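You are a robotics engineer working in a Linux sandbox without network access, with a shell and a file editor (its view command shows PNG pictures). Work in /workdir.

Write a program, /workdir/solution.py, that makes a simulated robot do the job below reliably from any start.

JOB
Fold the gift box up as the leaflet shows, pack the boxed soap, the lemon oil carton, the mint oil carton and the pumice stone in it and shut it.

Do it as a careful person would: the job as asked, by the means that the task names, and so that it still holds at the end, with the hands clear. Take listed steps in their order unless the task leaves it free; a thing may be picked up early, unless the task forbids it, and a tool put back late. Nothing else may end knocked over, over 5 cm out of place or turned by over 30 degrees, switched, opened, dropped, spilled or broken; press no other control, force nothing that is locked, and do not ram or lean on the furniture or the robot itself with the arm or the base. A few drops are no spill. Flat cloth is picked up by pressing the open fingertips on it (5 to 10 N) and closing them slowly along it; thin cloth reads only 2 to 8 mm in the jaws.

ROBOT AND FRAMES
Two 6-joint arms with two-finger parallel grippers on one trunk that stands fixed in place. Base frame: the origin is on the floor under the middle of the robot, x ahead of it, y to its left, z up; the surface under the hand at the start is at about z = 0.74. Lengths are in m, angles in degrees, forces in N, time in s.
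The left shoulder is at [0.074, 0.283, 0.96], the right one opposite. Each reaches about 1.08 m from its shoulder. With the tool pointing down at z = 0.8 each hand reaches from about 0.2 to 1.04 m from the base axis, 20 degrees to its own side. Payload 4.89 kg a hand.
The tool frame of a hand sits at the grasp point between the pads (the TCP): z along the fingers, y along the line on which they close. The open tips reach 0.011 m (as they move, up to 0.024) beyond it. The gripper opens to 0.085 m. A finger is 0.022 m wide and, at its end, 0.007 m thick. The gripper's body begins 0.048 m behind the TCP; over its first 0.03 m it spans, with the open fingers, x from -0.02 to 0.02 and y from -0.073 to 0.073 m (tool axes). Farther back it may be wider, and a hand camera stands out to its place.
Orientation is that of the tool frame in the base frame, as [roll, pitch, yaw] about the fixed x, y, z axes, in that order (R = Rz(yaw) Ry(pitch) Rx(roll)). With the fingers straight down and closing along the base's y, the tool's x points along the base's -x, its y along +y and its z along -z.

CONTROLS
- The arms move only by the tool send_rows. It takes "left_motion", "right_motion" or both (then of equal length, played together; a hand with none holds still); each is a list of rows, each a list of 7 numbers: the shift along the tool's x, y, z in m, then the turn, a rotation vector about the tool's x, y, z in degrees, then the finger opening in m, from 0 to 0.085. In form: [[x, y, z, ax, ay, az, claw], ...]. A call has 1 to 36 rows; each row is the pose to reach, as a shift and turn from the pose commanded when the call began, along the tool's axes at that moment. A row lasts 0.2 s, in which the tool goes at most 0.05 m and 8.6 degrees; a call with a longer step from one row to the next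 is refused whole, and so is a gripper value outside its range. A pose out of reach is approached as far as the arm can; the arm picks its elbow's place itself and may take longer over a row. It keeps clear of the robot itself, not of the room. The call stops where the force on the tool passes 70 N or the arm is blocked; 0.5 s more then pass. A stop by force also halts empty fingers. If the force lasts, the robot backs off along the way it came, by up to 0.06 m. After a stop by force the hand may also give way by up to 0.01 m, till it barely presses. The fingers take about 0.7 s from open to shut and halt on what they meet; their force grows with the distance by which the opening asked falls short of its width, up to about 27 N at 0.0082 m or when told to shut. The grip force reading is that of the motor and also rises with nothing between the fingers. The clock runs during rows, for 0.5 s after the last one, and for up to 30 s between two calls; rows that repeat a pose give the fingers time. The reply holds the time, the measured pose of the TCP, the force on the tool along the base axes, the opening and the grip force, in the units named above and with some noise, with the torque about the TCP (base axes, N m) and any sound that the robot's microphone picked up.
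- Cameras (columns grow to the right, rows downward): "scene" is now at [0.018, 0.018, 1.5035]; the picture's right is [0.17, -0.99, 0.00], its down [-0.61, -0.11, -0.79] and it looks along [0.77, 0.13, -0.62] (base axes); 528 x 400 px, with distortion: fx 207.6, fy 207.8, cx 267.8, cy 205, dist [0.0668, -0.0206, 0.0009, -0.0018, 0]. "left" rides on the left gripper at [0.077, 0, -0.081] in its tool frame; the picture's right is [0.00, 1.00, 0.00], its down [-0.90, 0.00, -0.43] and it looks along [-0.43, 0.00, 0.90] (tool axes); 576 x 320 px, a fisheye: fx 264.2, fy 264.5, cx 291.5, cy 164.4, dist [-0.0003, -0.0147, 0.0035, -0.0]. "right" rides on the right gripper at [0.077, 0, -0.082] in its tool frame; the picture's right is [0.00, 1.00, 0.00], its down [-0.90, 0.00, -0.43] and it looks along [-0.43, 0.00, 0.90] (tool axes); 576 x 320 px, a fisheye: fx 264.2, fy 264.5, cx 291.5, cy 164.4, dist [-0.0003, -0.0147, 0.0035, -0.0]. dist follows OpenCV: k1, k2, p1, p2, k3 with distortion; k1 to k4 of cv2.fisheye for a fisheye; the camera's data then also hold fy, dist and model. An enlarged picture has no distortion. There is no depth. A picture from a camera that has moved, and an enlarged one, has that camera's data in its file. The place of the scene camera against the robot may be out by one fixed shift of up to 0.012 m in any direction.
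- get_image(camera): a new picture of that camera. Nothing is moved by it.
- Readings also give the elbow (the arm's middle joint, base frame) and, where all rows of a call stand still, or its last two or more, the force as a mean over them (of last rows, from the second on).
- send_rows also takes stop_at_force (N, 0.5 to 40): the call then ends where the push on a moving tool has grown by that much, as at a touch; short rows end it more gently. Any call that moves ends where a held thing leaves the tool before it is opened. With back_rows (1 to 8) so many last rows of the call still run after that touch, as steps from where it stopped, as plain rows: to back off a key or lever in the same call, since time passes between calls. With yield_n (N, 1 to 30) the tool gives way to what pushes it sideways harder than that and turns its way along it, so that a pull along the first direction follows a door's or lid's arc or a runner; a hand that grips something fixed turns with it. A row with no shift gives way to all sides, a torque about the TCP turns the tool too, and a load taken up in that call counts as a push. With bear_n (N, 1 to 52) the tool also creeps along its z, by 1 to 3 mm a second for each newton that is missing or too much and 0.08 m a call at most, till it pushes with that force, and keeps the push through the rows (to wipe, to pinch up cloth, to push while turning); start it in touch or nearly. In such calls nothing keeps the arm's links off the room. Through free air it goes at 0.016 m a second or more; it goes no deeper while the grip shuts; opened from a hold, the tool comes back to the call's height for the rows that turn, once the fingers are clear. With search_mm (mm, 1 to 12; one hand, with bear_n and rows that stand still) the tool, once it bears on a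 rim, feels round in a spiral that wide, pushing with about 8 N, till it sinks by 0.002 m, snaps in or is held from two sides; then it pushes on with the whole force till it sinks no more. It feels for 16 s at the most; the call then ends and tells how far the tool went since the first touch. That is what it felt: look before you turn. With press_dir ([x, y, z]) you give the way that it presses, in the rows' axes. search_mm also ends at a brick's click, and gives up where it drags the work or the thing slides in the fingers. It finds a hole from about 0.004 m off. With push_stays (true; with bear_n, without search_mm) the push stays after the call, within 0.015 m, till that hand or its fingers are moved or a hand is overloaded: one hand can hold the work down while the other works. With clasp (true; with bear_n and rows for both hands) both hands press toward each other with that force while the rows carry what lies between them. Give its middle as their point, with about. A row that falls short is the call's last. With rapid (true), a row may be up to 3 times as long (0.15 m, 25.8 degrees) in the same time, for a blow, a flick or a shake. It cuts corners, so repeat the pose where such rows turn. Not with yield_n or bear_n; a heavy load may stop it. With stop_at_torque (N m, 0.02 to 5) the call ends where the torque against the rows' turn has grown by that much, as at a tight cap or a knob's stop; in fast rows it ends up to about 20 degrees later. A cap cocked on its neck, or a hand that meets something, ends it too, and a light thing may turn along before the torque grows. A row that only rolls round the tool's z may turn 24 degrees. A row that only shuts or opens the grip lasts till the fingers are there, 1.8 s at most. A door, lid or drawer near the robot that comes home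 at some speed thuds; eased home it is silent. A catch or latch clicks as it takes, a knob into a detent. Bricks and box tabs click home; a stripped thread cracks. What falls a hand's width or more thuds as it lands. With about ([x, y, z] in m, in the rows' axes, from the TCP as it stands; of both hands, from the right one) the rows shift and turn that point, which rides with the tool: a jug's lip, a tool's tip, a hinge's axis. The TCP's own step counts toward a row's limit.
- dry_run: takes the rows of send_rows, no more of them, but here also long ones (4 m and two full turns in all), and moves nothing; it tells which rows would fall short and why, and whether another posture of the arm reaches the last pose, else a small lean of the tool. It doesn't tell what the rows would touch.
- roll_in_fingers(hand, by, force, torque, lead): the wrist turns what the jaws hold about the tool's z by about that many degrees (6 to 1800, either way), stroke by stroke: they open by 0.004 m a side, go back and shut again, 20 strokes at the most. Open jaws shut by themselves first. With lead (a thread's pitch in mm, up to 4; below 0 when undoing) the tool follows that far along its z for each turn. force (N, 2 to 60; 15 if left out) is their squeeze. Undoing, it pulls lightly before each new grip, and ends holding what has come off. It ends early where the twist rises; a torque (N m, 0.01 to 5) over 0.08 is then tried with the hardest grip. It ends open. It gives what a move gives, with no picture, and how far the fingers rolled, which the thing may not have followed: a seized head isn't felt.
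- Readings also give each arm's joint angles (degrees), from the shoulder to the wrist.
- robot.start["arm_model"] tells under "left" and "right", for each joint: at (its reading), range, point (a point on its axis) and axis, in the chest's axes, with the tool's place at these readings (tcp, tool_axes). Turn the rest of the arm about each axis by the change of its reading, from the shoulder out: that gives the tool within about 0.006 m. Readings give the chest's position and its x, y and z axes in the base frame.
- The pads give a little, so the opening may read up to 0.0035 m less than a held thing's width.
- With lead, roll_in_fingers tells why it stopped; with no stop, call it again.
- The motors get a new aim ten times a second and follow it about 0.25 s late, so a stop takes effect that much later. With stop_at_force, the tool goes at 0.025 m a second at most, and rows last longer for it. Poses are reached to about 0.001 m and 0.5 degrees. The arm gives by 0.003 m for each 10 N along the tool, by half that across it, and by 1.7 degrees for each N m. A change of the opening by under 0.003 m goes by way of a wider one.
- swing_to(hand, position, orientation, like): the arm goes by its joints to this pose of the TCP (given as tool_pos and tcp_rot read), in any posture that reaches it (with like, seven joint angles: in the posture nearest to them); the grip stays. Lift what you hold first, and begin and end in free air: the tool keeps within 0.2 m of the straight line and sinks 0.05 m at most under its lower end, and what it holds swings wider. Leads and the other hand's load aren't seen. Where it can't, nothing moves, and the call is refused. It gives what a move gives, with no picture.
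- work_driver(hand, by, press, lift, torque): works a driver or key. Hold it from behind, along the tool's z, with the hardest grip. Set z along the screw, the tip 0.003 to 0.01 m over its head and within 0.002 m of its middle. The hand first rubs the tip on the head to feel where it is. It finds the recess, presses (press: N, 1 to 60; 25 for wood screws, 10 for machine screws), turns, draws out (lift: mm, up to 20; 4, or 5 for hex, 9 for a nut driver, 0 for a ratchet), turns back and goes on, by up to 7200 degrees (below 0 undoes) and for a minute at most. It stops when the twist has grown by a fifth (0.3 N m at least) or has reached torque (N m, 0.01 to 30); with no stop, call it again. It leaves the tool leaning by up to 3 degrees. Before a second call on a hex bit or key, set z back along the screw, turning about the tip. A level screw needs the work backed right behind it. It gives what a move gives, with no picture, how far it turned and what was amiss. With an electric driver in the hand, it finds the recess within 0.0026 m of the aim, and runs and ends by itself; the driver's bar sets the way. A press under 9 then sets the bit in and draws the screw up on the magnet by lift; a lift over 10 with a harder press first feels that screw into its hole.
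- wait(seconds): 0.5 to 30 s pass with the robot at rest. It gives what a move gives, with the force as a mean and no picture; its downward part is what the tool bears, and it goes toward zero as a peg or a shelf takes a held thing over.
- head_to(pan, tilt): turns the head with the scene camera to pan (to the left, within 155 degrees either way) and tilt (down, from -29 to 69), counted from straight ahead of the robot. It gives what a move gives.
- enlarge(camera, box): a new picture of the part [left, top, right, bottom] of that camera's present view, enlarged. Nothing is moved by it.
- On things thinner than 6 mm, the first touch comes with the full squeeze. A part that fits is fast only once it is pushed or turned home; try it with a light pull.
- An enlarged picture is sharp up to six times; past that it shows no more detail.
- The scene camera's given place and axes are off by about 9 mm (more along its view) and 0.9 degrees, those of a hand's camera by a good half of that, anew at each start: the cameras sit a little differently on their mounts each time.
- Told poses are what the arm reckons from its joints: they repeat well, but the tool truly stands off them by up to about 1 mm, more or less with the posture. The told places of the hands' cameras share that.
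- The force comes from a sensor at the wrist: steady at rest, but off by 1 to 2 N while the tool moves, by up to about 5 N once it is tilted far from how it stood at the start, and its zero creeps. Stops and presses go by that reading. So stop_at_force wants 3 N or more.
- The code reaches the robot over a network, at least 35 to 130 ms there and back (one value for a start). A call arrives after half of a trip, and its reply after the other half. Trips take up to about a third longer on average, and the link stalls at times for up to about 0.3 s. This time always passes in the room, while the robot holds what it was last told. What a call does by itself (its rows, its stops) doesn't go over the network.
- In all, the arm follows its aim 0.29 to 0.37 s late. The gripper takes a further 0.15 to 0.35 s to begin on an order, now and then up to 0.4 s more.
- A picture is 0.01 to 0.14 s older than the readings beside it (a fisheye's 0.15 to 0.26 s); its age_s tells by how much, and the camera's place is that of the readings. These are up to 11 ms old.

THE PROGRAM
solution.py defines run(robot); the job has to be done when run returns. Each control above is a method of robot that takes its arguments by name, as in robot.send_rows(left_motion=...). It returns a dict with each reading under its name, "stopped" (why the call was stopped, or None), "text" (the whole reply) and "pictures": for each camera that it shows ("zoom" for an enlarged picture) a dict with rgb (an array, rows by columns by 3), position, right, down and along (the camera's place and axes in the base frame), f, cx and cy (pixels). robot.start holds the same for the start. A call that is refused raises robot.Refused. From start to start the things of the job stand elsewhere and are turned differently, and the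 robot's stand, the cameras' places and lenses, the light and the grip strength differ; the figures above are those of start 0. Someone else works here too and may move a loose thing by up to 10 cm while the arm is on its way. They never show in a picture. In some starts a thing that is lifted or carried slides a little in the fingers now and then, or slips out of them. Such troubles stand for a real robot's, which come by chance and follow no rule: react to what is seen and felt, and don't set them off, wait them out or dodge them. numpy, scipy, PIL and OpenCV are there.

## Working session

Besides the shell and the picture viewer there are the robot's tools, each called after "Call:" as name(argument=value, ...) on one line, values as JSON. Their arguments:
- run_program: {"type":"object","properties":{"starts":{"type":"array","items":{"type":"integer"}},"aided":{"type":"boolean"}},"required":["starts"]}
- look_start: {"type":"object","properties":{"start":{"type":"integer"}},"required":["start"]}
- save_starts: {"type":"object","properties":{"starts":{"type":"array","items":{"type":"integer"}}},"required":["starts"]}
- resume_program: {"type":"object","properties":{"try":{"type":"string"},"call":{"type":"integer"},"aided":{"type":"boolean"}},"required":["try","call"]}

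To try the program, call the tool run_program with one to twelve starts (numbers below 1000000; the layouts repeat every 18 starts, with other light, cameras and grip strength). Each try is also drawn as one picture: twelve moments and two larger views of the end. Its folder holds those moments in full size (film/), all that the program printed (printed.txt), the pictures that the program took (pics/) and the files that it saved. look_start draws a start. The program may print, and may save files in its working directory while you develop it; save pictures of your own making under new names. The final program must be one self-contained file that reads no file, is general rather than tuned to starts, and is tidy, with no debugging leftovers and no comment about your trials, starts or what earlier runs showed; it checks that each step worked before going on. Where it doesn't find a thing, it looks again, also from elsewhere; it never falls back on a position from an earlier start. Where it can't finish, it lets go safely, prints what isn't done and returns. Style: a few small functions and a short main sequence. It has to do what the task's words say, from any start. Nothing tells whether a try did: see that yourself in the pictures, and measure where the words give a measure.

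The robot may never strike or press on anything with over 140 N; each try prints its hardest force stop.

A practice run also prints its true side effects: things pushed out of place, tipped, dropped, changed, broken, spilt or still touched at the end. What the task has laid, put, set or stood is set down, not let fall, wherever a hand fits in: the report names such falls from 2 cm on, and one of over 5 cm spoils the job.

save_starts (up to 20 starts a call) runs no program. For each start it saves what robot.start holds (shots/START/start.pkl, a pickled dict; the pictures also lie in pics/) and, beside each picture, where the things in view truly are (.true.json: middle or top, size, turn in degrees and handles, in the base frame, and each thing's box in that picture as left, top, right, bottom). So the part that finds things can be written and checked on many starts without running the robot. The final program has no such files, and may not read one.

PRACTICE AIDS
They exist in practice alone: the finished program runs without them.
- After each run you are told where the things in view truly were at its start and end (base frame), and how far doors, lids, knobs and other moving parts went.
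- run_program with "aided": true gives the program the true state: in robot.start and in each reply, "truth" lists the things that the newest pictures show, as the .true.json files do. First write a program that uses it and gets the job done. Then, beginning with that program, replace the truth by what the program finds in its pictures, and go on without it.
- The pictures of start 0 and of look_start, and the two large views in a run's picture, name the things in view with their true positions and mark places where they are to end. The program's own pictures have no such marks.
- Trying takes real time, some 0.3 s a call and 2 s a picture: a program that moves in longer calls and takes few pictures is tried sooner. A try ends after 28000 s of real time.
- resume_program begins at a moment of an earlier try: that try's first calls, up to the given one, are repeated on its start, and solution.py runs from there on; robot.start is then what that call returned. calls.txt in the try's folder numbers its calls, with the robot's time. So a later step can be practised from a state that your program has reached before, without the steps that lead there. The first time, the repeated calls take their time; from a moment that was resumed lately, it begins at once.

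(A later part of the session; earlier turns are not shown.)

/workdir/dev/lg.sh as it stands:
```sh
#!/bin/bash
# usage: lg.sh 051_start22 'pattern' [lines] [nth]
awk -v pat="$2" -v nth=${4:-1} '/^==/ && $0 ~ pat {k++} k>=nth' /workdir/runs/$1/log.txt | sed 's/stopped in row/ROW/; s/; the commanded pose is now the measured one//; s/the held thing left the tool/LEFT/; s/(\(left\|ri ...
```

```bash
cd /workdir; for s in 40 49; do awk '/fold the back/{p=1} /pack the boxed/{p=0} p' runs/064_start$s/log.txt | cut -c1-200; echo; done
```

```text
== #162 real 910 cpu 81 fold the back 18 left 0 
     #163 499s n36 l -106.3 16.6 99.2 w37.3 F 2.0 1.0 -0.9   bac=0 box -1.1 -0.1 -0.0
     #164 500s n4 l -92.2 -0.6 70.1 w31.3 F 1.8 1.1 -0.3   bac=0 box -1.1 -0.1 -0.0
  confirmed err 1.1 0.1 0.5
     #167 503s n5 l -92.4 42.3 27.7 w31.3 F 2.0 1.1 -0.3   bac=0 box -1.1 -0.1 -0.0
     #168 505s n5 l -92.5 42.4 27.6 w2.8 F 1.9 0.9 -0.2   bac=0 box -1.1 -0.1 1.0
     #169 509s n18 l -92.1 99.0 32.9 w2.8 F 0.4 -1.2 2.5   bac=86 box -0.8 73.9 74.0
     #171 518s n18 l -92.3 42.1 28.8 w2.8 F 2.6 1.3 -0.6   bac=38 box -1.1 -0.1 2.0
     #172 520s n5 l -92.3 42.2 28.5 w23.9 F 2.2 1.2 -0.3   bac=38 box -1.1 -0.1 -0.0
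     #173 522s n3 l -92.3 -0.2 70.3 w23.9 F 2.2 0.9 -0.4   bac=38 box -1.1 -0.1 -0.0
     #174 530s n36 l -202.3 201.5 235.0 w78.0 F 0.9 -0.3 -0.5   bac=38 box -1.1 -0.1 -0.0
     #175 531s n5 l -219.8 231.0 268.5 w85.1 F 0.7 -0.3 -0.6    box -1.1 -0.1 -0.0
  look #178 at 662.7 253.3 -0.2 err 0.7 0.3 -0.2 fit 0.98 fro=83/89 rim=85/84 inn=93/95 bac=38/38 ls=91/90 lfe=84/90 lbe=87/86 rs=89/89 rfe=84/90 rbe=87/84
  goal cpu 88 764.8 75.0 30.0 [30. 30. 30. 30. 30. 30. 30. 30. 30.]
  slide right -92.5 0.0 33.0 toward 764.8 75.0 30.0 to 764.8 75.0 30.0
     #179 550s n36 r -87.1 -9.1 123.5 w27.1 F -0.4 -0.0 -0.7   bac=38 box -0.7 -0.3 -0.0
     #180 551s n1 r -91.6 0.4 106.6 w23.9 F 0.2 0.0 -0.1   bac=38 box -0.7 -0.3 -0.0
  confirmed err 0.7 0.3 -0.2
     #182 554s n7 r -92.0 0.1 33.2 w23.9 F -0.4 0.3 -0.4   bac=38 box -0.7 -0.3 -0.0
     #183 556s n5 r -92.0 0.1 33.2 w2.8 F -0.4 0.1 -0.3   bac=38 box -0.7 -0.3 1.0
     #184 564s n36 r 22.8 -224.5 32.7 w2.8 F -0.5 0.7 -0.4   bac=38 box 101.9 -179.0 1.0
     #185 566s n5 r 22.8 -224.5 32.7 w23.9 F -0.4 0.4 -0.4   bac=38 box 101.9 -179.0 -0.0
     #186 573s n29 r -229.0 -217.5 258.3 w84.9 F 0.0 0.8 -1.9    box -1.2 -0.4 0.0
  look #189 at 764.7 74.4 29.8 err 0.7 0.4 -0.2 fit 0.82 fro=83/89 rim=85/84 inn=93/95 bac=38/38 ls=91/90 lfe=84/90 lbe=87/86 rs=89/nan rfe=84/90 rbe=87/84
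== #189 real 1029 cpu 91 fold the left wing 30 left 2 8.4 4.9 to -150 lean 28
     #190 582s n35 r -26.7 -15.7 91.8 w0.0 F -1.0 0.7 -3.3    box -0.8 0.0 -0.0
  confirmed err 0.7 0.4 -0.2
     #192 586s n10 r 8.7 4.5 14.4 w0.0 F -1.0 0.3 -2.7    box -0.8 0.0 -0.0
     #193 588s n5 r 8.7 4.5 7.3 w0.0 F -5.5 1.1 11.8    box -0.8 0.0 -0.0
     #194 596s n31 l -158.9 205.9 105.5 w30.4 F 2.0 -2.3 -2.4   lw=0 box 0.6 0.4 -0.0
     #195 598s n5 l -107.9 166.2 74.7 w30.4 F 1.5 -2.0 -2.7   lw=0 box 0.6 0.4 -0.0
     #196 600s n5 l -108.0 166.0 74.7 w2.8 F 2.8 -2.6 -2.4   lw=-0 box 0.6 0.4 -0.0
     #197 606s n28 l -70.9 157.2 85.5 w3.2 F -1.0 1.8 2.7   lw=139 box 0.6 0.4 -0.0
     #199 616s n11 l -88.5 152.9 91.1 w2.8 F 0.8 -0.2 0.8   lw=85 box 0.6 0.4 -0.0
     #200 618s n5 l -88.8 152.9 91.2 w23.9 F 0.7 -0.3 0.0   lw=82 box 1.5 -0.1 -0.0
     #201 620s n3 l -92.7 160.6 150.6 w23.9 F 0.6 -0.1 -0.1   lw=82 box 1.5 -0.1 -0.0
     #202 622s n9 l 12.4 316.0 257.8 w85.1 F 0.2 -0.4 -0.2    box 1.5 -0.1 -0.0
     #203 630s n36 r -226.2 -216.6 246.6 w85.1 F -0.2 1.1 -2.5   lw=82 box -2.6 -1.2 -0.0
  look #206 at 763.5 71.6 30.0 err 0.5 -0.4 -0.0 fit 0.96 fro=83/89 rim=85/84 inn=93/95 bac=38/37 ls=91/90 lfe=84/90 lbe=87/86 lw=79/82 rs=89/89 rfe=84/90 rbe=87/84
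== #206 real 1121 cpu 93 fold the right wing 30 left 2 8.4 4.9 to -150 lean 28
     #207 640s n35 r -26.4 -15.9 90.1 w0.0 F -1.0 0.7 -3.1    box -0.3 0.6 -0.0
  confirmed err 0.5 -0.4 -0.0
     #209 644s n10 r 8.4 4.8 14.4 w0.0 F -1.1 0.5 -3.0    box -0.3 0.6 -0.0
     #210 646s n5 r 8.6 4.6 7.2 w0.0 F -5.0 0.9 12.1    box -0.3 0.6 -0.0
     #211 654s n36 l 137.6 223.8 132.0 w37.3 F -0.9 0.5 1.1    box 0.6 0.1 -0.0
     #212 656s n6 l 151.1 199.3 101.1 w29.9 F -0.8 0.6 1.1   rw=0 box 0.6 0.1 -0.0
     #213 658s n5 l 108.2 165.5 74.1 w29.9 F -0.4 0.6 0.8   rw=0 box 0.6 0.1 -0.0
     #214 660s n5 l 107.6 165.9 74.3 w2.8 F -0.7 0.2 1.4   rw=-0 box 1.1 0.9 -0.0
     #215 667s n28 l 73.2 158.1 86.0 w3.2 F 8.0 -1.5 -1.9   rw=139 box 0.2 1.4 -0.0
     #217 676s n11 l 88.2 153.3 91.9 w2.8 F -1.1 2.8 1.5   rw=85 box 1.1 0.9 -0.0
     #218 679s n5 l 88.3 152.9 91.1 w23.9 F -0.4 0.7 0.5   rw=82 box 1.1 0.9 -0.0
     #219 680s n3 l 92.6 159.8 150.3 w23.9 F 0.1 0.3 0.1   rw=82 box 1.1 0.9 -0.0
     #220 687s n33 l 14.1 315.1 258.2 w85.1 F 0.0 0.0 0.4    box 1.1 0.9 -0.0
     #221 695s n36 r -227.8 -216.7 246.0 w85.1 F -0.1 0.8 -2.1   rw=82 box -2.1 -0.7 -0.0
  look #224 at 762.7 69.6 30.2 err 0.7 -0.4 0.2 fit 0.97 fro=83/89 rim=85/84 inn=93/95 bac=38/40 ls=91/90 lfe=84/90 lbe=87/86 lw=79/82 rs=89/89 rfe=84/90 rbe=87/84 rw=82/82
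== #224 real 1212 cpu 94 fold the flap 30 left 1 8.4 -20.1 to -150 lean 28
     #225 704s n35 r -26.3 -41.1 91.0 w0.0 F -1.0 0.3 -3.3    box -0.4 0.7 -0.0
  confirmed err 0.7 -0.4 0.2
     #227 708s n10 r 9.5 -20.5 12.9 w0.0 F -0.4 0.5 -3.0    box -0.4 0.7 -0.0
     #228 710s n5 r 9.7 -20.1 7.4 w0.0 F -4.0 1.7 13.3    box 0.4 0.2 -0.0
     #229 715s n20 l -0.4 283.1 167.6 w30.4 F 0.4 -0.8 -0.6   fla=-1 box 0.4 0.2 -0.0
     #230 717s n5 l -0.3 226.9 123.1 w30.4 F 0.7 -0.8 -0.6   fla=-1 box 0.4 0.2 -0.0
     #231 719s n5 l 0.1 226.8 122.6 w2.8 F 0.5 -1.1 -0.4   fla=0 box 0.4 0.2 -0.0
     #232 724s n19 l -0.2 196.0 126.0 w3.2 F 0.3 2.7 3.1   fla=93 box 0.4 0.2 -0.0
     #234 729s n8 l 0.2 209.0 130.7 w3.2 F 1.6 -0.7 0.1   fla=54 box 0.4 0.2 -0.0
     #235 731s n5 l -0.1 209.1 130.5 w23.9 F 0.7 -0.0 0.5   fla=51 box 0.4 0.2 -0.0
     #236 732s n3 l -0.4 206.0 191.1 w23.9 F 0.5 0.4 0.2   fla=51 box 0.4 0.2 -0.0
     #237 737s n22 l 16.5 315.9 257.8 w85.1 F -0.1 -0.1 0.1    box 1.3 -0.3 -0.0
     #238 745s n36 r -229.1 -219.1 244.1 w85.1 F -0.4 0.6 -2.0   fla=51 box -3.3 -2.3 -0.0
  look #241 at 761.7 65.7 29.8 err 0.7 -0.3 0.8 fit 0.97 fro=83/89 rim=85/84 inn=93/95 bac=38/38 fla=50/51 ls=91/90 lfe=84/90 lbe=87/86 lw=79/82 rs=89/89 rfe=84/90 rbe=87/84 rw=82/82

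== #185 real 983 cpu 60 fold the back 30 left 0 
     #186 532s n36 l -107.4 16.4 97.5 w37.3 F 0.7 0.0 -1.5   bac=0 box 0.4 -0.7 -0.0
     #187 533s n4 l -94.2 -1.0 68.8 w31.4 F 0.7 0.2 -1.2   bac=0 box 0.4 -0.7 -0.0
  confirmed err -0.4 0.7 0.1
     #190 536s n5 l -92.0 42.7 27.2 w31.4 F 1.1 -0.4 -1.6   bac=0 box 0.4 -0.7 -0.0
     #191 538s n5 l -92.0 42.9 27.5 w3.3 F 1.2 -0.0 -1.5   bac=0 box 0.4 -0.7 1.0
     #192 542s n18 l -92.5 98.7 32.9 w2.6 F -2.5 -5.0 3.2   bac=85 box -0.8 73.3 76.0
     #194 551s n18 l -92.2 41.8 28.1 w2.6 F 1.0 -0.3 -1.7   bac=38 box -0.6 -1.7 1.0
     #195 553s n5 l -92.2 41.9 28.0 w24.1 F 0.5 0.1 -1.4   bac=38 box -0.6 -1.7 -0.0
     #196 555s n3 l -92.9 -0.3 70.0 w24.1 F 1.3 0.0 -2.0   bac=38 box -0.6 -1.7 -0.0
     #197 562s n36 l -204.7 206.8 238.5 w78.9 F -0.6 -0.6 1.4   bac=38 box -0.6 -1.7 -0.0
     #198 564s n4 l -219.0 231.7 267.8 w84.8 F -1.0 -0.6 0.3    box -0.6 -1.7 -0.0
  look #201 at 673.7 250.8 -0.9 err -0.3 0.8 0.1 fit 0.92 fro=86/89 rim=86/86 inn=93/93 bac=38/38 ls=91/90 lfe=84/90 lbe=84/85 rs=89/90 rfe=84/90 rbe=87/85
== #201 real 1048 cpu 61 fold the left wing 30 left 3 4.9 8.4 to -120 lean 28
     #202 569s n15 r -15.3 -27.4 90.9 w0.0 F 0.7 0.4 -0.5    box 0.3 -0.8 -0.0
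  confirmed err -0.3 0.8 0.1
     #204 573s n10 r 5.1 7.8 13.5 w0.0 F 0.5 0.9 -0.1    box 0.3 -0.8 -0.0
     #205 574s n5 r 5.3 8.2 8.0 w0.0 F -2.9 -2.1 14.2    box 0.3 -0.8 -0.0
     #206 579s n16 l -160.0 206.7 105.4 w30.4 F 0.5 -4.7 2.1   lw=0 box 1.3 0.3 -0.0
     #207 580s n6 l -108.3 166.2 74.1 w30.4 F 0.7 -3.6 1.6   lw=0 box 1.3 0.3 -0.0
     #208 583s n5 l -108.7 166.0 74.3 w2.6 F 0.1 -4.2 1.7   lw=0 box 1.3 0.3 -0.0
     #209 589s n28 l -70.9 157.9 85.3 w3.3 F -3.4 -0.8 0.6   lw=139 box 1.3 1.3 -0.0
     #211 599s n11 l -89.1 153.7 91.1 w2.6 F -1.4 0.6 1.4   lw=85 box 1.3 0.3 -0.0
     #212 601s n5 l -89.3 153.5 90.7 w24.1 F -0.5 -0.3 1.3   lw=82 box 1.3 0.3 -0.0
     #213 603s n3 l -92.0 161.8 149.9 w24.1 F -1.1 -0.1 0.6   lw=82 box 1.3 0.3 -0.0
     #214 609s n26 l -216.8 229.9 257.9 w85.1 F -0.3 -0.4 1.7    box 1.3 0.3 -0.0
     #215 613s n16 r 77.6 -305.6 245.1 w85.1 F -0.6 1.7 -0.7   lw=82 box -0.7 -2.8 -0.0
  look #218 at 673.1 248.6 -0.9 err 0.1 0.6 0.1 fit 0.93 fro=86/89 rim=86/86 inn=93/93 bac=38/37 ls=91/90 lfe=84/90 lbe=84/85 lw=83/82 rs=89/90 rfe=84/90 rbe=87/85
  goal cpu 63 699.6 200.0 30.0 [30. 30. 30. 30. 30. 30. 30. 30.]
  slide right -92.5 0.0 33.0 toward 699.6 200.0 30.0 to 699.6 200.0 30.0
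     #219 624s n36 r -88.6 -9.8 123.4 w27.1 F -0.2 0.9 -0.3   lw=82 box -0.1 -0.6 -0.0
     #220 626s n1 r -93.2 -0.7 106.8 w24.4 F 0.3 0.4 -0.2   lw=82 box -0.1 -0.6 -0.0
  confirmed err 0.1 0.6 0.1
     #222 628s n7 r -92.8 -0.2 33.1 w24.4 F -0.8 1.3 0.4   lw=82 box -0.1 -0.6 -0.0
     #223 630s n5 r -92.8 -0.3 32.7 w2.6 F -0.5 1.1 0.7   lw=82 box -1.1 -0.6 1.0
     #224 633s n12 r -52.6 -95.5 32.4 w2.6 F -0.7 1.1 -0.1   lw=82 box 26.6 -48.2 1.0
     #225 635s n5 r -52.5 -95.5 32.3 w24.1 F -0.6 1.3 -0.2   lw=82 box 26.6 -48.2 -0.0
     #226 642s n30 r -186.3 -255.4 257.7 w85.1 F 0.3 1.2 -0.3   lw=82 box -0.5 0.3 0.0
  look #229 at 698.5 200.2 30.1 err -0.5 0.2 0.1 fit 0.96 fro=86/89 rim=86/86 inn=93/93 bac=38/37 ls=91/90 lfe=84/90 lbe=84/85 lw=83/82 rs=89/nan rfe=84/90 rbe=87/85
== #229 real 1182 cpu 65 fold the right wing 30 left 2 8.4 4.9 to -150 lean 28
     #230 651s n36 r -32.3 -23.3 97.1 w2.3 F -0.1 1.2 0.3    box 0.3 -0.4 -0.0
     #231 653s n1 r -22.6 -13.0 80.4 w0.0 F 0.3 1.2 -0.3    box 0.3 -0.4 -0.0
  confirmed err -0.5 0.2 0.1
     #233 657s n10 r 8.1 5.2 14.3 w0.0 F -0.1 1.3 0.2    box 0.3 -0.4 -0.0
     #234 658s n5 r 8.4 5.0 7.8 w0.0 F -3.3 0.6 13.9    box 0.3 -0.4 -0.0
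     #235 666s n36 l 121.2 235.0 135.2 w40.3 F -5.4 -1.6 2.0    box 0.3 -0.4 -0.0
     #236 668s n7 l 151.6 200.1 99.4 w30.4 F -5.1 -1.8 1.9   rw=0 box 0.3 -0.4 -0.0
     #237 670s n5 l 107.5 166.5 74.5 w30.4 F -5.2 -1.5 3.3   rw=0 box 0.3 -0.4 -0.0
     #238 672s n5 l 108.3 166.3 74.1 w2.6 F -5.6 -1.6 2.8   rw=-0 box 1.2 -0.9 -0.0
     #239 679s n28 l 72.0 158.5 84.9 w3.3 F 4.9 -1.0 1.2   rw=139 box 0.8 0.4 -0.0
     #241 688s n11 l 88.3 154.1 91.1 w3.3 F -2.3 2.7 3.0   rw=85 box 0.3 -0.4 -0.0
     #242 690s n5 l 88.8 153.9 90.5 w24.1 F -0.9 0.3 1.0   rw=82 box 0.3 -0.4 -0.0
     #243 692s n3 l 92.9 161.4 150.7 w24.1 F -0.7 0.8 0.4   rw=82 box 0.3 -0.4 -0.0
     #244 699s n32 l -43.0 313.3 258.1 w85.1 F -0.4 0.3 1.3    box 1.2 -0.9 -0.0
     #245 707s n36 r -174.8 -242.2 237.3 w82.5 F 0.1 1.0 -1.0   rw=82 box -1.5 -1.7 -0.0
     #246 708s n2 r -186.2 -258.4 258.0 w85.1 F -0.1 1.4 -0.4   rw=82 box -1.5 -1.7 -0.0
  look #249 at 697.0 199.1 29.9 err -1.0 1.1 -0.1 fit 0.98 fro=86/89 rim=86/86 inn=93/93 bac=38/38 ls=91/90 lfe=84/90 lbe=84/85 lw=83/81 rs=89/90 rfe=84/90 rbe=87/85 rw=82/82
== #249 real 1268 cpu 66 fold the flap 30 left 1 8.4 -20.1 to -150 lean 28
     #250 717s n36 r -31.6 -47.4 95.6 w2.6 F -0.0 0.9 -0.3    box 0.3 -1.5 -0.0
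     #251 719s n1 r -21.0 -37.4 79.2 w0.0 F -0.0 0.7 0.0    box 0.3 -1.5 -0.0
  confirmed err -1.0 1.1 -0.1
     #253 723s n10 r 8.7 -19.7 13.1 w0.0 F -0.0 1.2 0.1    box 0.3 -1.5 -0.0
     #254 724s n5 r 9.0 -19.5 7.9 w0.0 F -3.9 1.0 14.5    box 0.3 -1.5 -0.0
     #255 728s n16 l 0.2 284.7 165.2 w30.7 F -3.2 -2.5 2.7   fla=-1 box 1.2 -2.0 -0.0
     #256 730s n5 l -0.4 227.5 121.5 w30.7 F -2.5 -2.3 2.4   fla=-1 box 1.2 -2.0 -0.0
     #257 733s n5 l -0.5 227.7 121.6 w2.6 F -2.3 -2.9 2.1   fla=-0 box 1.2 -2.0 -0.0
     #258 737s n19 l 0.3 196.8 124.2 w3.3 F 1.5 -0.5 -0.7   fla=93 box 1.7 -1.1 -0.0
     #260 742s n8 l 0.4 209.9 129.6 w2.6 F -1.0 -1.8 -1.4   fla=55 box 1.7 -1.1 -0.0
     #261 744s n5 l -0.0 210.2 129.8 w24.1 F -0.9 -0.0 -0.0   fla=51 box 1.7 -1.1 -0.0
     #262 746s n3 l -0.2 207.4 189.8 w24.1 F -1.1 0.6 -0.1   fla=51 box 1.7 -1.1 -0.0
     #263 751s n21 l -43.9 313.1 257.8 w85.1 F -1.4 -1.0 0.8    box 1.7 -1.1 -0.0
     #264 758s n36 r -173.9 -243.4 238.4 w81.5 F 0.1 1.8 -0.5   fla=51 box -0.7 -3.3 -0.0
     #265 760s n2 r -185.7 -258.7 258.0 w85.1 F -0.1 1.0 0.1   fla=51 box -0.7 -3.3 -0.0
  look #268 at 697.2 197.1 29.6 err -0.8 1.1 -0.4 fit 0.96 fro=86/89 rim=86/86 inn=93/93 bac=38/37 fla=51/51 ls=91/90 lfe=84/90 lbe=84/85 lw=83/81 rs=89/90 rfe=84/90 rbe=87/85 rw=82/82
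```

```bash
cd /workdir; for s in 38 35 29; do grep -n 'TEXT' runs/064_start$s/log.txt | head -2 | cut -c1-600; done; awk '/fold the right wing/{p=1} /pack the boxed/{p=0} p' runs/064_start38/log.txt | head -14| cut -c1-260
```

```text
197:TEXT t: 661.5 | left_tool_pos: [0.68, 0.1622, 0.7689] | left_tcp_rot: [-179.6, -28.1, -121.7] | left_ft_force: [-2.3, 0.8, 20.9] | left_still pressing with: 22 | left_ft_torque: [-0.09, 0.1, 0.05] | left_width: 0.0 | left_finger_force: 22.2 | left_joint angles: [2.2, 43.8, 0.0, 87.7, 117.1, 65.6, 57.5] | left_elbow: [0.354, 0.402, 1.2671] | right_tool_pos: [0.3324, 0.0893, 0.9508] | right_tcp_rot: [-119.2, -24.1, -99.8] | right_ft_force: [2.0, -0.7, -2.1] | right_ft_torque: [-0.08, -0.14, -0.1] | right_width: 0.0307 | right_finge
200:TEXT t: 663.2 | left_tool_pos: [0.6912, 0.2098, 0.8388] | left_tcp_rot: [-174.9, -26.4, -130.7] | left_ft_force: [0.8, 1.0, 0.7] | left_ft_torque: [-0.08, 0.05, -0.01] | left_width: 0.0059 | left_finger_force: 0.1 | left_joint angles: [-1.6, 37.4, 0.0, 86.3, 109.1, 67.3, 45.9] | left_elbow: [0.3181, 0.4198, 1.2969] | left hand out of reach, approached as far as the arm can: row 5 (row 5: the arm would meet the other arm; short by 0.007 m and 3.0 degrees) | right_tool_pos: [0.3329, 0.0895, 0.9506] | right_tcp_rot: [-119.3,
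194:TEXT t: 632.0 | left_tool_pos: [0.6752, 0.1557, 0.7687] | left_tcp_rot: [-179.6, -28.1, -121.1] | left_ft_force: [-1.1, -2.1, 21.3] | left_still pressing with: 22 | left_ft_torque: [0.33, 0.08, -0.08] | left_width: 0.0 | left_finger_force: 28.1 | left_joint angles: [2.7, 43.5, 0.0, 88.6, 118.1, 65.3, 58.5] | left_elbow: [0.352, 0.3991, 1.268] | right_tool_pos: [0.3357, 0.1079, 0.9578] | right_tcp_rot: [-120.7, -21.5, -99.3] | right_ft_force: [0.9, 1.0, -0.8] | right_ft_torque: [-0.13, -0.05, -0.07] | right_width: 0.0307 | right_f
197:TEXT t: 633.1 | left_tool_pos: [0.6844, 0.1723, 0.7977] | left_tcp_rot: [-179.9, -28.0, -121.1] | left_ft_force: [0.7, -1.6, 2.9] | left_ft_torque: [0.35, -0.04, -0.12] | left_width: 0.0 | left_finger_force: 30.6 | left_joint angles: [1.3, 41.4, 0.0, 86.8, 113.5, 65.8, 57.2] | left_elbow: [0.3411, 0.406, 1.2788] | left hand out of reach, approached as far as the arm can: row 2 (row 2: the arm would meet the other arm; short by 0.008 m and 0.0 degrees) | right_tool_pos: [0.3357, 0.108, 0.958] | right_tcp_rot: [-120.8, -21.
197:TEXT t: 595.6 | left_tool_pos: [0.7441, 0.231, 0.7688] | left_tcp_rot: [179.6, 28.2, 74.8] | left_ft_force: [-5.0, -0.2, 22.1] | left_still pressing with: 22 | left_ft_torque: [-0.1, 0.03, 0.05] | left_width: 0.0 | left_finger_force: 17.4 | left_joint angles: [-4.5, 46.4, 0.0, 84.0, 120.5, 63.4, -111.9] | left_elbow: [0.3682, 0.4371, 1.253] | right_tool_pos: [0.4504, 0.1787, 0.8698] | right_tcp_rot: [-112.4, -29.2, -98.3] | right_ft_force: [4.3, -3.6, -6.5] | right_ft_torque: [-0.16, -0.65, 0.21] | right_width: 0.0304 | right_fin
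200:TEXT t: 596.7 | left_tool_pos: [0.746, 0.241, 0.7794] | left_tcp_rot: [179.9, 28.0, 74.9] | left_ft_force: [-0.7, -0.1, 0.2] | left_ft_torque: [0.0, -0.11, 0.03] | left_width: 0.0 | left_finger_force: 20.7 | left_joint angles: [-5.2, 45.5, 0.0, 83.6, 118.8, 63.8, -112.7] | left_elbow: [0.3619, 0.4408, 1.258] | left hand out of reach, approached as far as the arm can: row 2 (row 2: the arm would meet the other arm; short by 0.026 m and 0.0 degrees) | right_tool_pos: [0.4507, 0.1783, 0.8694] | right_tcp_rot: [-112.4, -29.2,
== #210 real 1211 cpu 94 fold the right wing 30 right 3 -4.9 40.4 to -60 lean 28
     #211 649s n26 l 16.8 3.8 89.4 w0.0 F 0.9 -1.3 1.6    box -0.7 -1.8 -0.0
  confirmed err -1.9 -0.3 -0.4
     #213 653s n10 l -5.0 40.2 13.3 w0.0 F 0.9 -1.5 1.9    box -0.7 -1.8 -0.0
     #214 655s n5 l -4.8 40.0 7.5 w0.0 F 2.3 1.2 13.2    box -0.7 -1.8 -0.0
TEXT t: 661.5 | left_tool_pos: [0.68, 0.1622, 0.7689] | left_tcp_rot: [-179.6, -28.1, -121.7] | left_ft_force: [-2.3, 0.8, 20.9] | left_still pressing with: 22 | left_ft_torque: [-0.09, 0.1, 0.05] | left_width: 0.0 | left_finger_force: 22.2 | left_joint angles
     #215 662s n34 r 95.3 363.2 205.8 w30.7 F -1.6 -1.4 -2.1    box -1.1 -2.7 -0.0
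!! fold the right wing: a pose was out of reach
TEXT t: 663.2 | left_tool_pos: [0.6912, 0.2098, 0.8388] | left_tcp_rot: [-174.9, -26.4, -130.7] | left_ft_force: [0.8, 1.0, 0.7] | left_ft_torque: [-0.08, 0.05, -0.01] | left_width: 0.0059 | left_finger_force: 0.1 | left_joint angles: [-1.6, 37.4, 0.0, 86.3, 1
     #216 663s n28 l 31.3 6.0 77.2 w5.9 F 0.5 -1.2 0.7    box -0.3 -3.1 -0.0
TEXT t: 665.4 | left_tool_pos: [0.6911, 0.2095, 0.8389] | left_tcp_rot: [-174.9, -26.3, -130.8] | left_ft_force: [0.8, 0.9, 1.1] | left_ft_torque: [-0.03, 0.05, -0.01] | left_width: 0.0851 | left_finger_force: 0.0 | left_joint angles: [-1.5, 37.4, 0.0, 86.3, 1
     #217 665s n27 l 34.2 1.3 88.9 w85.1 F 0.4 -1.1 1.1    box -0.3 -3.1 -0.0
TEXT t: 666.8 | left_tool_pos: [0.6911, 0.2095, 0.8389] | left_tcp_rot: [-174.9, -26.3, -130.8] | left_ft_force: [0.7, 1.3, 0.9] | left_ft_torque: [-0.07, 0.02, 0.03] | left_width: 0.0851 | left_finger_force: 0.0 | left_joint angles: [-1.5, 37.4, 0.0, 86.3, 10
     #218 667s n27 l 34.2 1.3 88.9 w85.1 F 0.8 -1.2 0.9    box -0.3 -3.1 -0.0
```

```bash
cd /workdir; for s in 40 49; do grep '  look' runs/064_start$s/log.txt | tail -4 | cut -c1-220; done; dev/lg.sh 064_start40 'shut the box' 12 | cut -c1-200; echo; for d in runs/062_start*; do echo $d; grep -B3 -m1 'shut the box' $d/log.txt | grep look | cut -c1-220; done
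```

```text
  look #257 at 761.6 64.4 29.7 err -0.4 0.4 -0.3 fit 0.97 fro=83/89 rim=85/84 inn=93/95 bac=38/38 fla=50/51 ls=91/90 lfe=84/90 lbe=87/86 lw=79/82 rs=89/89 rfe=84/90 rbe=87/84 rw=82/82
  look #273 at 762.1 64.2 29.9 err 0.1 0.2 -0.1 fit 0.98 fro=83/89 rim=85/84 inn=93/95 bac=38/38 fla=50/51 ls=91/90 lfe=84/90 lbe=87/86 lw=79/82 rs=89/89 rfe=84/90 rbe=87/84 rw=82/82
  look #289 at 762.1 64.4 29.9 err 0.1 0.4 -0.1 fit 0.97 fro=83/89 rim=85/84 inn=93/95 bac=38/38 fla=50/51 ls=91/90 lfe=84/90 lbe=87/86 lw=79/82 rs=89/89 rfe=84/90 rbe=87/84 rw=82/82
  look #305 at 762.1 64.4 30.0 err 0.1 0.4 -0.0 fit 0.97 fro=83/89 rim=85/84 inn=93/95 bac=38/38 fla=50/51 ls=91/90 lfe=84/90 lbe=87/86 lw=79/82 rs=89/89 rfe=84/90 rbe=87/84 rw=82/82
  look #285 at 695.1 194.5 29.1 err -0.9 0.5 0.1 fit 0.96 fro=86/89 rim=86/86 inn=93/93 bac=38/37 fla=51/51 ls=91/90 lfe=84/90 lbe=84/85 lw=83/81 rs=89/90 rfe=84/90 rbe=87/85 rw=82/82
  look #304 at 695.6 193.2 29.0 err -0.4 -0.8 -0.0 fit 0.96 fro=86/89 rim=86/86 inn=93/93 bac=38/37 fla=51/51 ls=91/90 lfe=84/90 lbe=84/85 lw=83/81 rs=89/90 rfe=84/90 rbe=87/85 rw=82/82
  look #320 at 696.0 193.2 29.0 err 0.0 -0.8 0.0 fit 0.96 fro=86/89 rim=86/86 inn=93/93 bac=38/37 fla=51/51 ls=91/90 lfe=84/90 lbe=84/85 lw=83/81 rs=89/90 rfe=84/90 rbe=87/85 rw=82/82
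  look #336 at 695.9 193.7 29.0 err -0.1 -0.3 0.0 fit 0.96 fro=86/89 rim=86/86 inn=93/93 bac=38/37 fla=51/51 ls=91/90 lfe=84/90 lbe=84/85 lw=83/81 rs=89/90 rfe=84/90 rbe=87/85 rw=82/82
== #305 real 1411 cpu 100 shut the box 30 left 0 0.0 -83.0 to -90 lean 35
#306 880s n12 r 0.1 -115.8 97.0 w0.0 F 0.2 0.7 -0.7   fla=51 box -0.2 -0.3 -0.0
#307 885s n20 l 0.1 304.1 122.7 w71.3 F 0.3 -0.9 -0.9   lid=-0 fla=51 box -0.2 -0.3 -0.0
  confirmed err 0.1 0.4 -0.0
#309 887s n5 r -0.3 -82.8 32.2 w0.0 F 0.3 0.4 -1.1   lid=-0 fla=51 box -0.2 -0.3 -0.0
#310 889s n3 l -0.8 300.4 70.4 w71.3 F 0.5 -1.5 -0.8   lid=-0 fla=51 box -0.2 -0.3 -0.0
#311 897s n36 l -0.2 71.5 80.4 w71.5 F 0.2 0.8 0.6   bac=91 lid=20 box -0.2 -0.3 -0.0
#312 900s n8 l 0.2 43.7 59.3 w74.7 F 0.5 1.4 6.2   bac=91 lid=44 box 0.5 -3.0 -0.0
#313 902s n7 r 0.3 -119.9 125.9 w0.0 F 0.3 0.5 -1.2   bac=91 lid=44 fla=51 box 0.5 -3.0 -0.0
#314 904s n4 l -0.3 36.9 58.5 w74.7 F 0.5 2.0 3.7   bac=91 lid=44 fla=51 box 0.6 -8.8 -0.0
#315 905s n2 r 0.2 -91.1 125.8 w0.0 F 0.1 -0.0 -0.5   bac=91 lid=44 fla=51 box 0.6 -8.8 -0.0
#316 910s n21 r 0.3 -67.9 83.2 w0.0 F -0.0 0.4 -0.6   bac=91 lid=44 fla=51 box 0.6 -8.8 -0.0

runs/062_start21
  look #396 at 759.7 175.3 -1.9 err 2.7 0.3 0.1 fit 0.98 fro=88/89 rim=84/84 inn=93/95 bac=40/40 fla=50/48 ls=88/89 lfe=84/90 lbe=84/84 lw=86/87 rs=90/89 rfe=84/90 rbe=87/85 rw=89/88
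runs/062_start28
  look #324 at 698.1 192.9 0.8 err -1.9 0.9 -0.2 fit 0.98 fro=87/89 rim=86/82 inn=93/97 bac=40/40 fla=51/50 ls=89/89 lfe=84/90 lbe=87/85 lw=89/89 rs=89/90 rfe=81/90 rbe=87/86 rw=89/89
runs/062_start34
runs/062_start35
  look #307 at 650.4 212.5 -1.2 err -0.6 0.5 -0.2 fit 0.98 fro=87/89 rim=85/86 inn=93/93 bac=40/40 fla=50/49 ls=91/90 lfe=87/90 lbe=87/86 lw=87/87 rs=89/89 rfe=84/90 rbe=87/85 rw=84/84
runs/062_start36
  look #313 at 680.4 227.8 0.6 err -0.6 1.8 0.6 fit 0.97 fro=87/89 rim=86/89 inn=93/90 bac=40/40 fla=51/50 ls=91/90 lfe=87/90 lbe=87/86 lw=86/88 rs=90/90 rfe=84/90 rbe=84/85 rw=88/nan
runs/062_start38
  look #318 at 655.1 192.7 -0.1 err -0.9 1.7 -0.1 fit 0.97 fro=86/89 rim=85/86 inn=93/92 bac=40/40 fla=51/49 ls=90/90 lfe=87/90 lbe=87/86 lw=87/88 rs=89/89 rfe=84/90 rbe=87/84 rw=88/88
runs/062_start39
  look #385 at 758.4 171.2 -0.9 err -0.6 0.2 0.1 fit 0.96 fro=87/89 rim=84/84 inn=93/95 bac=41/41 fla=50/48 ls=89/89 lfe=81/90 lbe=84/85 lw=86/88 rs=91/90 rfe=81/90 rbe=87/86 rw=88/89
runs/062_start40
  look #307 at 653.5 212.3 -0.7 err 0.5 -0.7 0.3 fit 0.98 fro=86/89 rim=85/86 inn=93/93 bac=41/41 fla=51/50 ls=92/91 lfe=84/90 lbe=87/86 lw=87/87 rs=89/90 rfe=84/90 rbe=87/85 rw=88/88
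runs/062_start41
  look #360 at 659.5 199.3 -2.3 err 1.5 0.3 -0.3 fit 0.98 fro=87/89 rim=86/85 inn=93/94 bac=41/41 fla=51/49 ls=90/89 lfe=84/90 lbe=87/85 lw=88/86 rs=89/89 rfe=84/90 rbe=90/86 rw=88/nan
runs/062_start42
  look #385 at 660.9 206.0 0.1 err 1.9 1.0 0.1 fit 0.98 fro=86/89 rim=85/84 inn=93/94 bac=40/40 fla=51/49 ls=90/89 lfe=84/90 lbe=87/85 lw=88/88 rs=89/89 rfe=87/90 rbe=87/85 rw=88/88
runs/062_start45
  look #411 at 655.8 -315.0 14.9 err 1.8 -1.0 -0.1 fit 0.94 fro=87/89 rim=86/86 inn=93/93 bac=42/40 fla=52/48 ls=91/89 lfe=84/90 lbe=84/85 lw=87/87 rs=89/89 rfe=84/90 rbe=84/85 rw=89/89
runs/062_start50
  look #305 at 653.5 195.1 -0.5 err -1.5 1.1 -0.5 fit 0.98 fro=87/89 rim=85/88 inn=93/91 bac=38/37 fla=51/48 ls=91/89 lfe=87/90 lbe=84/84 lw=86/83 rs=89/89 rfe=84/90 rbe=84/84 rw=89/89
```

```bash
cd /workdir; d=$(ls -d runs/062_start* | head -1); dev/lg.sh $(basename $d) 'shut the box' 24 | cut -c1-200; diff <(cat dev/src_063/f_*) src/f_*; diff dev/src_063/e_* src/e_*
```

```text
== #396 real 1790 cpu 67 shut the box 18 left 0 0.0 -83.0 to -90 lean 35
#397 937s n10 r 0.2 -116.6 96.9 w0.0 F 0.7 0.8 -0.1    box -2.6 -0.4 -0.0
#398 940s n13 l -0.3 303.5 122.9 w72.0 F -0.6 0.1 2.4   lid=-1 fla=48 box -2.6 -0.4 -0.0
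  confirmed err 2.7 0.3 0.1
#400 942s n5 r 0.4 -83.4 31.3 w0.0 F 1.1 0.7 -1.2   lid=-1 fla=48 box -2.6 -0.4 -0.0
#401 944s n3 l 0.2 299.8 70.3 w72.0 F -1.3 -0.2 2.5   lid=-1 fla=48 box -2.6 -0.4 -0.0
#402 952s n36 l 0.4 71.7 79.1 w72.5 F -1.1 1.5 4.4   bac=91 lid=20 box -2.6 -1.4 -0.0
#403 954s n8 l -0.1 44.1 56.0 w72.0 F -0.9 2.2 2.2   bac=91 lid=60 fla=48 box -2.6 -1.4 -0.0
#404 956s n7 r 0.3 -119.5 125.5 w0.0 F 0.8 0.2 -1.0   bac=91 lid=60 fla=48 box -2.6 -2.4 -0.0
#405 957s n4 l -0.1 36.7 56.3 w72.0 F 0.9 1.3 2.6   bac=91 lid=60 fla=48 box -2.4 -8.4 -0.0
#406 958s n2 r -0.0 -91.9 125.3 w0.0 F 0.4 0.9 0.0   bac=91 lid=60 fla=48 box -2.4 -8.4 -0.0
#407 963s n21 r 0.4 -69.9 83.3 w0.0 F 1.3 -4.7 1.4   bac=84 lid=68 fla=94 box -2.4 -8.4 -0.0
#408 965s n5 l -0.0 38.0 54.4 w68.4 F -1.6 4.4 3.5 r 0.7 -72.6 73.9 w0.0 F 1.2 -3.4 -0.1   bac=84 lid=72 fla=96 box -2.4 -8.4 -0.0
#409 966s n5 l 0.3 38.2 51.3 w65.3 F -1.8 4.4 2.3 r 0.7 -74.5 63.0 w0.0 F 0.4 -3.9 0.2   bac=85 lid=77 fla=97 box -2.4 -8.4 -0.0
#410 968s n5 l -0.0 38.6 48.3 w62.4 F 0.6 5.0 0.9 r 0.4 -76.1 52.8 w0.0 F -0.2 -3.4 0.0   bac=86 lid=81 fla=96 box -2.4 -7.4 -0.0
#411 970s n3 l 0.2 37.5 46.8 w62.4 F -2.1 5.5 4.9 r 0.6 -77.6 47.0 w0.0 F 1.0 -3.2 0.1   bac=87 lid=82 fla=96 box -2.4 -7.4 -0.0
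#412 970s n1 l 0.5 37.0 46.1 w62.4 F -2.8 5.2 5.0   bac=87 lid=85 fla=94 box -2.4 -7.4 -0.0
#413 972s n2 r -0.6 -96.0 62.3 w0.0 F 0.4 0.6 0.3 ROW 2 : LEFT  bac=86 lid=86 fla=90 box -1.3 -10.3 -0.0
#414 972s n1 r 0.1 -106.7 70.4 w0.0 F 1.0 0.8 -0.6   bac=86 lid=86 fla=90 box -1.3 -10.3 -0.0
#415 974s n3 l 0.0 35.5 41.4 w61.6 F 0.9 0.2 4.2   bac=87 lid=92 fla=87 box -2.3 -10.4 -0.0
#417 979s n9 l 0.2 73.6 116.3 w71.6 F -0.7 -0.0 0.1   bac=87 lid=92 fla=87 box -2.3 -10.4 -0.0
#418 983s n15 l -191.7 255.0 264.7 w85.2 F -0.6 0.1 0.2   lid=92 fla=87 box -2.3 -10.4 -0.0
#419 986s n11 r -39.4 -313.6 258.0 w85.2 F 0.5 1.1 -0.4   bac=87 fla=87 box -2.3 -10.4 -0.0
  look #422 at 760.1 165.5 -2.6 err 3.1 0.5 -0.6 fit 0.98 fro=88/89 rim=84/84 inn=93/95 bac=87/87 lid=91/92 fla=86/87 ls=88/89 lfe=84/90 lbe=84/89 lw=86/87 rs=90/89 rfe=8
6d5
< LID_SPOTS = [(x, y, CARD) for x, y in ((0, 180), (-30, 180), (30, 180), (0, 205), (0, 155))]
8c7
< LID_SUPPORT = np.vstack([FLOOR_SUPPORT, [(-80, 235, 0), (80, 235, 0)]])
---
> BACK_SUPPORT = np.vstack([FLOOR_SUPPORT, [(-80, 120, 0), (80, 120, 0)]])
41,44c40,42
<     def add(name, action, check, result, leads, spots=None, passing=(), support=FLOOR_SUPPORT, helpers=None,
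<             hands=HANDS):
<         if spots:
<             helpers = holds(spots, [shape, {**shape, **dict(passing)}, {**shape, **result}])
---
>     def add(name, action, check, result, leads, passing=None, helpers=None, hands=HANDS):
>         if passing:
>             helpers = holds(FLOOR_SPOTS, [shape, {**shape, **passing}, {**shape, **result}])
46c44,45
<         steps.append(Step(name, action, check, result, stack(leads), helpers, support, hands))
---
>         steps.append(Step(name, action, check, result, stack(leads), helpers,
>                           BACK_SUPPORT if list(result) == ["back"] else FLOOR_SUPPORT, hands))
48c47
<     def add_crease(name, length, top, push, rest, least, spots=FLOOR_SPOTS, support=FLOOR_SUPPORT):
---
>     def add_crease(name, length, top, push, rest, least):
52c51,57
<             both_ways([panel_frame(name)(at) for at in keys]), spots, {name: top}, support)
---
>             both_ways([panel_frame(name)(at) for at in keys]), {name: top})
> 
>     def add_swing(name, grips, top, seconds, end, rest, least, pinned=True):
>         paths = [[grip(shape["back"], angle) for angle in np.linspace(0, top, 5)] for grip in grips]
>         add(f"fold the {name}", partial(swing, name, grips, top, seconds, end), partial(stands, name, least),
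>             {name: rest}, [way for path in paths for way in both_ways([backed(opened(path[0], 30), 60), *path])],
>             pinned and {name: top})
60c65
<             both_ways([*approach, push[-1], bend[3], bend[-1]]), FLOOR_SPOTS, {name: 150})
---
>             both_ways([*approach, push[-1], bend[3], bend[-1]]), {name: 150})
65,71c70,75
<         both_ways([approach[0], rise[-1], over[-1], lower[2], lower[-1]]), FLOOR_SPOTS, {"front": 90, "rim": 80})
<     for side in HANDS:
<         add_crease(f"{side} wing", 35, 140, (8, 5), 84, 72, LID_SPOTS, LID_SUPPORT)
<     add_crease("flap", 34.5, 105, (0, 0), 50, 35, LID_SPOTS, LID_SUPPORT)
<     swings = [[backed(wing_grip(s, 0, 30), 60)] + [wing_grip(s, back) for back in (0, 30, 60, 90)] for s in (-1, 1)]
<     add("raise the back wall", raise_back, partial(stands, "back", 28), {"back": 39},
<         both_ways(swings[0]) + both_ways(swings[1]), FLOOR_SPOTS, {"back": 90})
---
>         both_ways([approach[0], rise[-1], over[-1], lower[2], lower[-1]]), {"front": 90, "rim": 80})
>     add_swing("back", [partial(wall_grip, s, lean) for lean in (45, 30, 60) for s in (-1, 1)], 90, 4, 0, 39, 28, None)
>     for side, s in SIDES.items():
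>         name = f"{side} wing"
>         add_swing(name, [partial(edge_grip, name, s * slant) for slant in (30, 45)], 140, 6, 85, 82, 70)
>     add_swing("flap", [partial(edge_grip, "flap", slant) for slant in (0, 30, -30, 45, -45)], 95, 2, 55, 50, 35)
92,96c92,99
< def raise_back(job, hand, _):
<     """Swings the back wall up by one of the lid's wings."""
<     s = (-1, 1)[hand.way // 2]
<     hand.travel(backed(wing_grip(s, 0, 30), 60))
<     hand.fly([wing_grip(s, 0, 30)])
---
> def swing(name, grips, top, seconds, end, job, hand, _):
>     """Pinches the card, swings it about a crease to the angle `top`, holds it there and eases it back to `end`."""
>     grip = partial(grips[hand.way // 2], job.shape["back"])
>     start = 0 if name == "back" else job.shape[name]
>     hand.travel(backed(opened(grip(start), 30), 60))
>     if name == "back":
>         job.confirm()
>     hand.fly([opened(grip(start), 30)], 12)
99,104c102,107
<         raise Trouble("the lid's wing was missed")
<     hand.go([wing_grip(s, back) for back in range(5, 91, 5)], 20)
<     job.arms.wait(4)
<     hand.go([wing_grip(s, back) for back in range(85, 54, -5)], 20)
<     hand.grip(30)
<     hand.fly([backed(wing_grip(s, 55, 30), 60)])
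---
>         raise Trouble("the fingers missed the card")
>     hand.go([grip(angle) for angle in (*np.arange(start + 5, top, 5), top)], 20)
>     job.arms.wait(seconds)
>     hand.go([grip(angle) for angle in (*np.arange(top - 5, end, -5), end)], 20)
>     hand.grip(24)
>     hand.fly([backed(opened(grip(end), 24), 60)])
147c150
<     return [pose((0, 0, height - 13), down(yaw + spin, lean, yaw), across)
---
>     return [pose((0, 0, min(height - 13, 13)), down(yaw + spin, lean, yaw), across)
209c212
<     standing = hand.where().tip[2] < holding.tip[2] + 12
---
>     standing = hand.where().tip[2] < holding.tip[2] + 19
235c238
<             hand.travel(raised(holding, 66))
---
>             hand.travel(raised(holding, 66), carrying=True)
```

```bash
cd /workdir; cat dev/v.py; cat dev/plan_check.py; cat dev/ed.py; cat dev/build.sh; cat dev/sum.sh
```

```text
import os; os.environ['OMP_NUM_THREADS']='1'; os.environ['OPENBLAS_NUM_THREADS']='1'
import glob,pickle,json,time,sys
for f in sorted(glob.glob('/workdir/src/*.py')): exec(compile(open(f).read(),f,'exec'))
from PIL import Image
np.set_printoptions(precision=1,suppress=True,linewidth=170)
def shot(i):
    s=pickle.load(open(f'/workdir/shots/{i}/start.pkl','rb'))
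    T={t['name']:t for c in ('scene','left','right') for t in json.load(open(f'/workdir/shots/{i}/pics/000_{c}.true.json'))['things']}
    class R: start=s
    return s,T,Arms(R)
def tplace(t): return np.array([t['centre'][0]*1000,t['centre'][1]*1000,t['yaw']])
def sheet(ims,nc,path='/workdir/dev/o.png',scale=1):
    ims=[cv2.resize(np.uint8(np.clip(m,0,255)),None,fx=scale,fy=scale,interpolation=cv2.INTER_AREA if scale<1 else cv2.INTER_NEAREST) for m in ims]
    h=max(m.shape[0] for m in ims); w=max(m.shape[1] for m in ims); W=Image.new('RGB',(w*nc,h*((len(ims)+nc-1)//nc)))
    for i,m in enumerate(ims): W.paste(Image.fromarray(m),(w*(i%nc),h*(i//nc)))
    W.save(path)
def load(p):
    d=pickle.load(open(p,'rb')); d['V']=[View(c,l,d['errors'][c],d['gains'].get(c,1),a) for c,l,a in d['views']]; return d
exec(open('/workdir/dev/v.py').read())
from multiprocessing import Pool
def one(p):
    d=load(p); T=d['truth']; t0=time.process_time(); out=[]
    job=Job.__new__(Job); job.box=on_table(*tplace(T['gift box'])); job.shape=dict(FLAT)
    job.room,board=search_room(d['V'][-1],job.box)
    job.goods={n:Frame((*tplace(T[n])[:2],BOARD),turn(Z,T[n]['yaw'])) for n in GOODS}
    steps=list_steps(job)
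    try:
        while steps:
            if not job.room.margins(steps[:1],place_of(job.box),6):
                outline=card_points(job.shape); goal,margins=job.room.work_place(steps,outline,place_of(job.box)); n=0; least=99
                for _ in range(8):
                    via=job.room.slide_toward(outline,place_of(job.box),goal); fr=plan_slide(job,via)[2]; job.box=fr[-1]; n+=1
                    least=min(least,job.room.elbow_room([place_of(f) for f in fr[len(fr)//4:]],outline).min())
                    if len(job.room.margins(steps,place_of(job.box),min(15,min(margins)-4)))>=len(margins) or effort(place_of(job.box),goal)<0.1: break
                out.append(f"[{''.join(w[0] for w in steps[0].name.split())} x{n} gap{least:.0f} {len(margins)}st m{min(margins):.0f} @{goal[0]:.0f},{goal[1]:.0f},{goal[2]:.0f}]")
            s=steps.pop(0); job.shape.update(s.result)
            if s.name.startswith('pack'): n=s.name[9:]; job.goods[n]=job.box(slot_frames(n)[0])
    except Trouble as e: out.append(f'TROUBLE {steps[0].name}: {e}')
    return f"{p[5:16]} L{int(p.split('start')[1].split('/')[0])%18} {time.process_time()-t0:.0f}s "+' '.join(out)
by={}
for p in sorted(glob.glob('runs/0[56]*/*_cal.pkl')):
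    if 50<=int(p[5:8])<=62: by[int(p.split('start')[1].split('/')[0])%18]=p
with Pool(int(os.cpu_count())) as P:
    for r in P.imap(one,[by[k] for k in sorted(by)]): print(r,flush=True)
def sub(f,a,b):
    f='/workdir/src/'+[x for x in __import__('os').listdir('/workdir/src') if x.startswith(f)][0]
    s=open(f).read(); assert s.count(a)==1,(f,a,s.count(a)); open(f,'w').write(s.replace(a,b))
def cut(f,a,b,new):
    f='/workdir/src/'+[x for x in __import__('os').listdir('/workdir/src') if x.startswith(f)][0]
    s=open(f).read(); assert s.count(a)==1,(f,a,s.count(a)); i=s.index(a); j=s.index(b,i+1) if b else len(s); open(f,'w').write(s[:i]+new+s[j:])
#!/bin/bash
# usage: build.sh [extra dev files]; vision file from $EYES
cd /workdir; cat src/a_*.py src/b_*.py src/c_*.py src/d_*.py src/e_*.py src/f_*.py ${EYES:-src/g_*.py} src/h_*.py "$@" > solution.py; python3 -m py_compile solution.py && rm -rf __pycache__; python3 dev/names.py; wc -l solution.py
#!/bin/bash
# usage: sum.sh 051
for d in /workdir/runs/$1_start*; do echo "--- ${d##*_} $(grep -c '^==' $d/log.txt) attempts, $(grep -c '  slide' $d/log.txt) slides; repeats: $(grep '^==' $d/log.txt | sed -E 's/^== #[0-9]+ real [0-9]+ cpu [0-9]+ //; s/ -?[0-9]+ (left|right) [0-9].*//' | uniq -cd | tr -s ' ' | tr '\n' ';')"; grep -E '^!!|Traceback|Error|LIMIT|TOO' $d/log.txt | cut -c1-130 | uniq -c | tail -${2:-4}; done
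```

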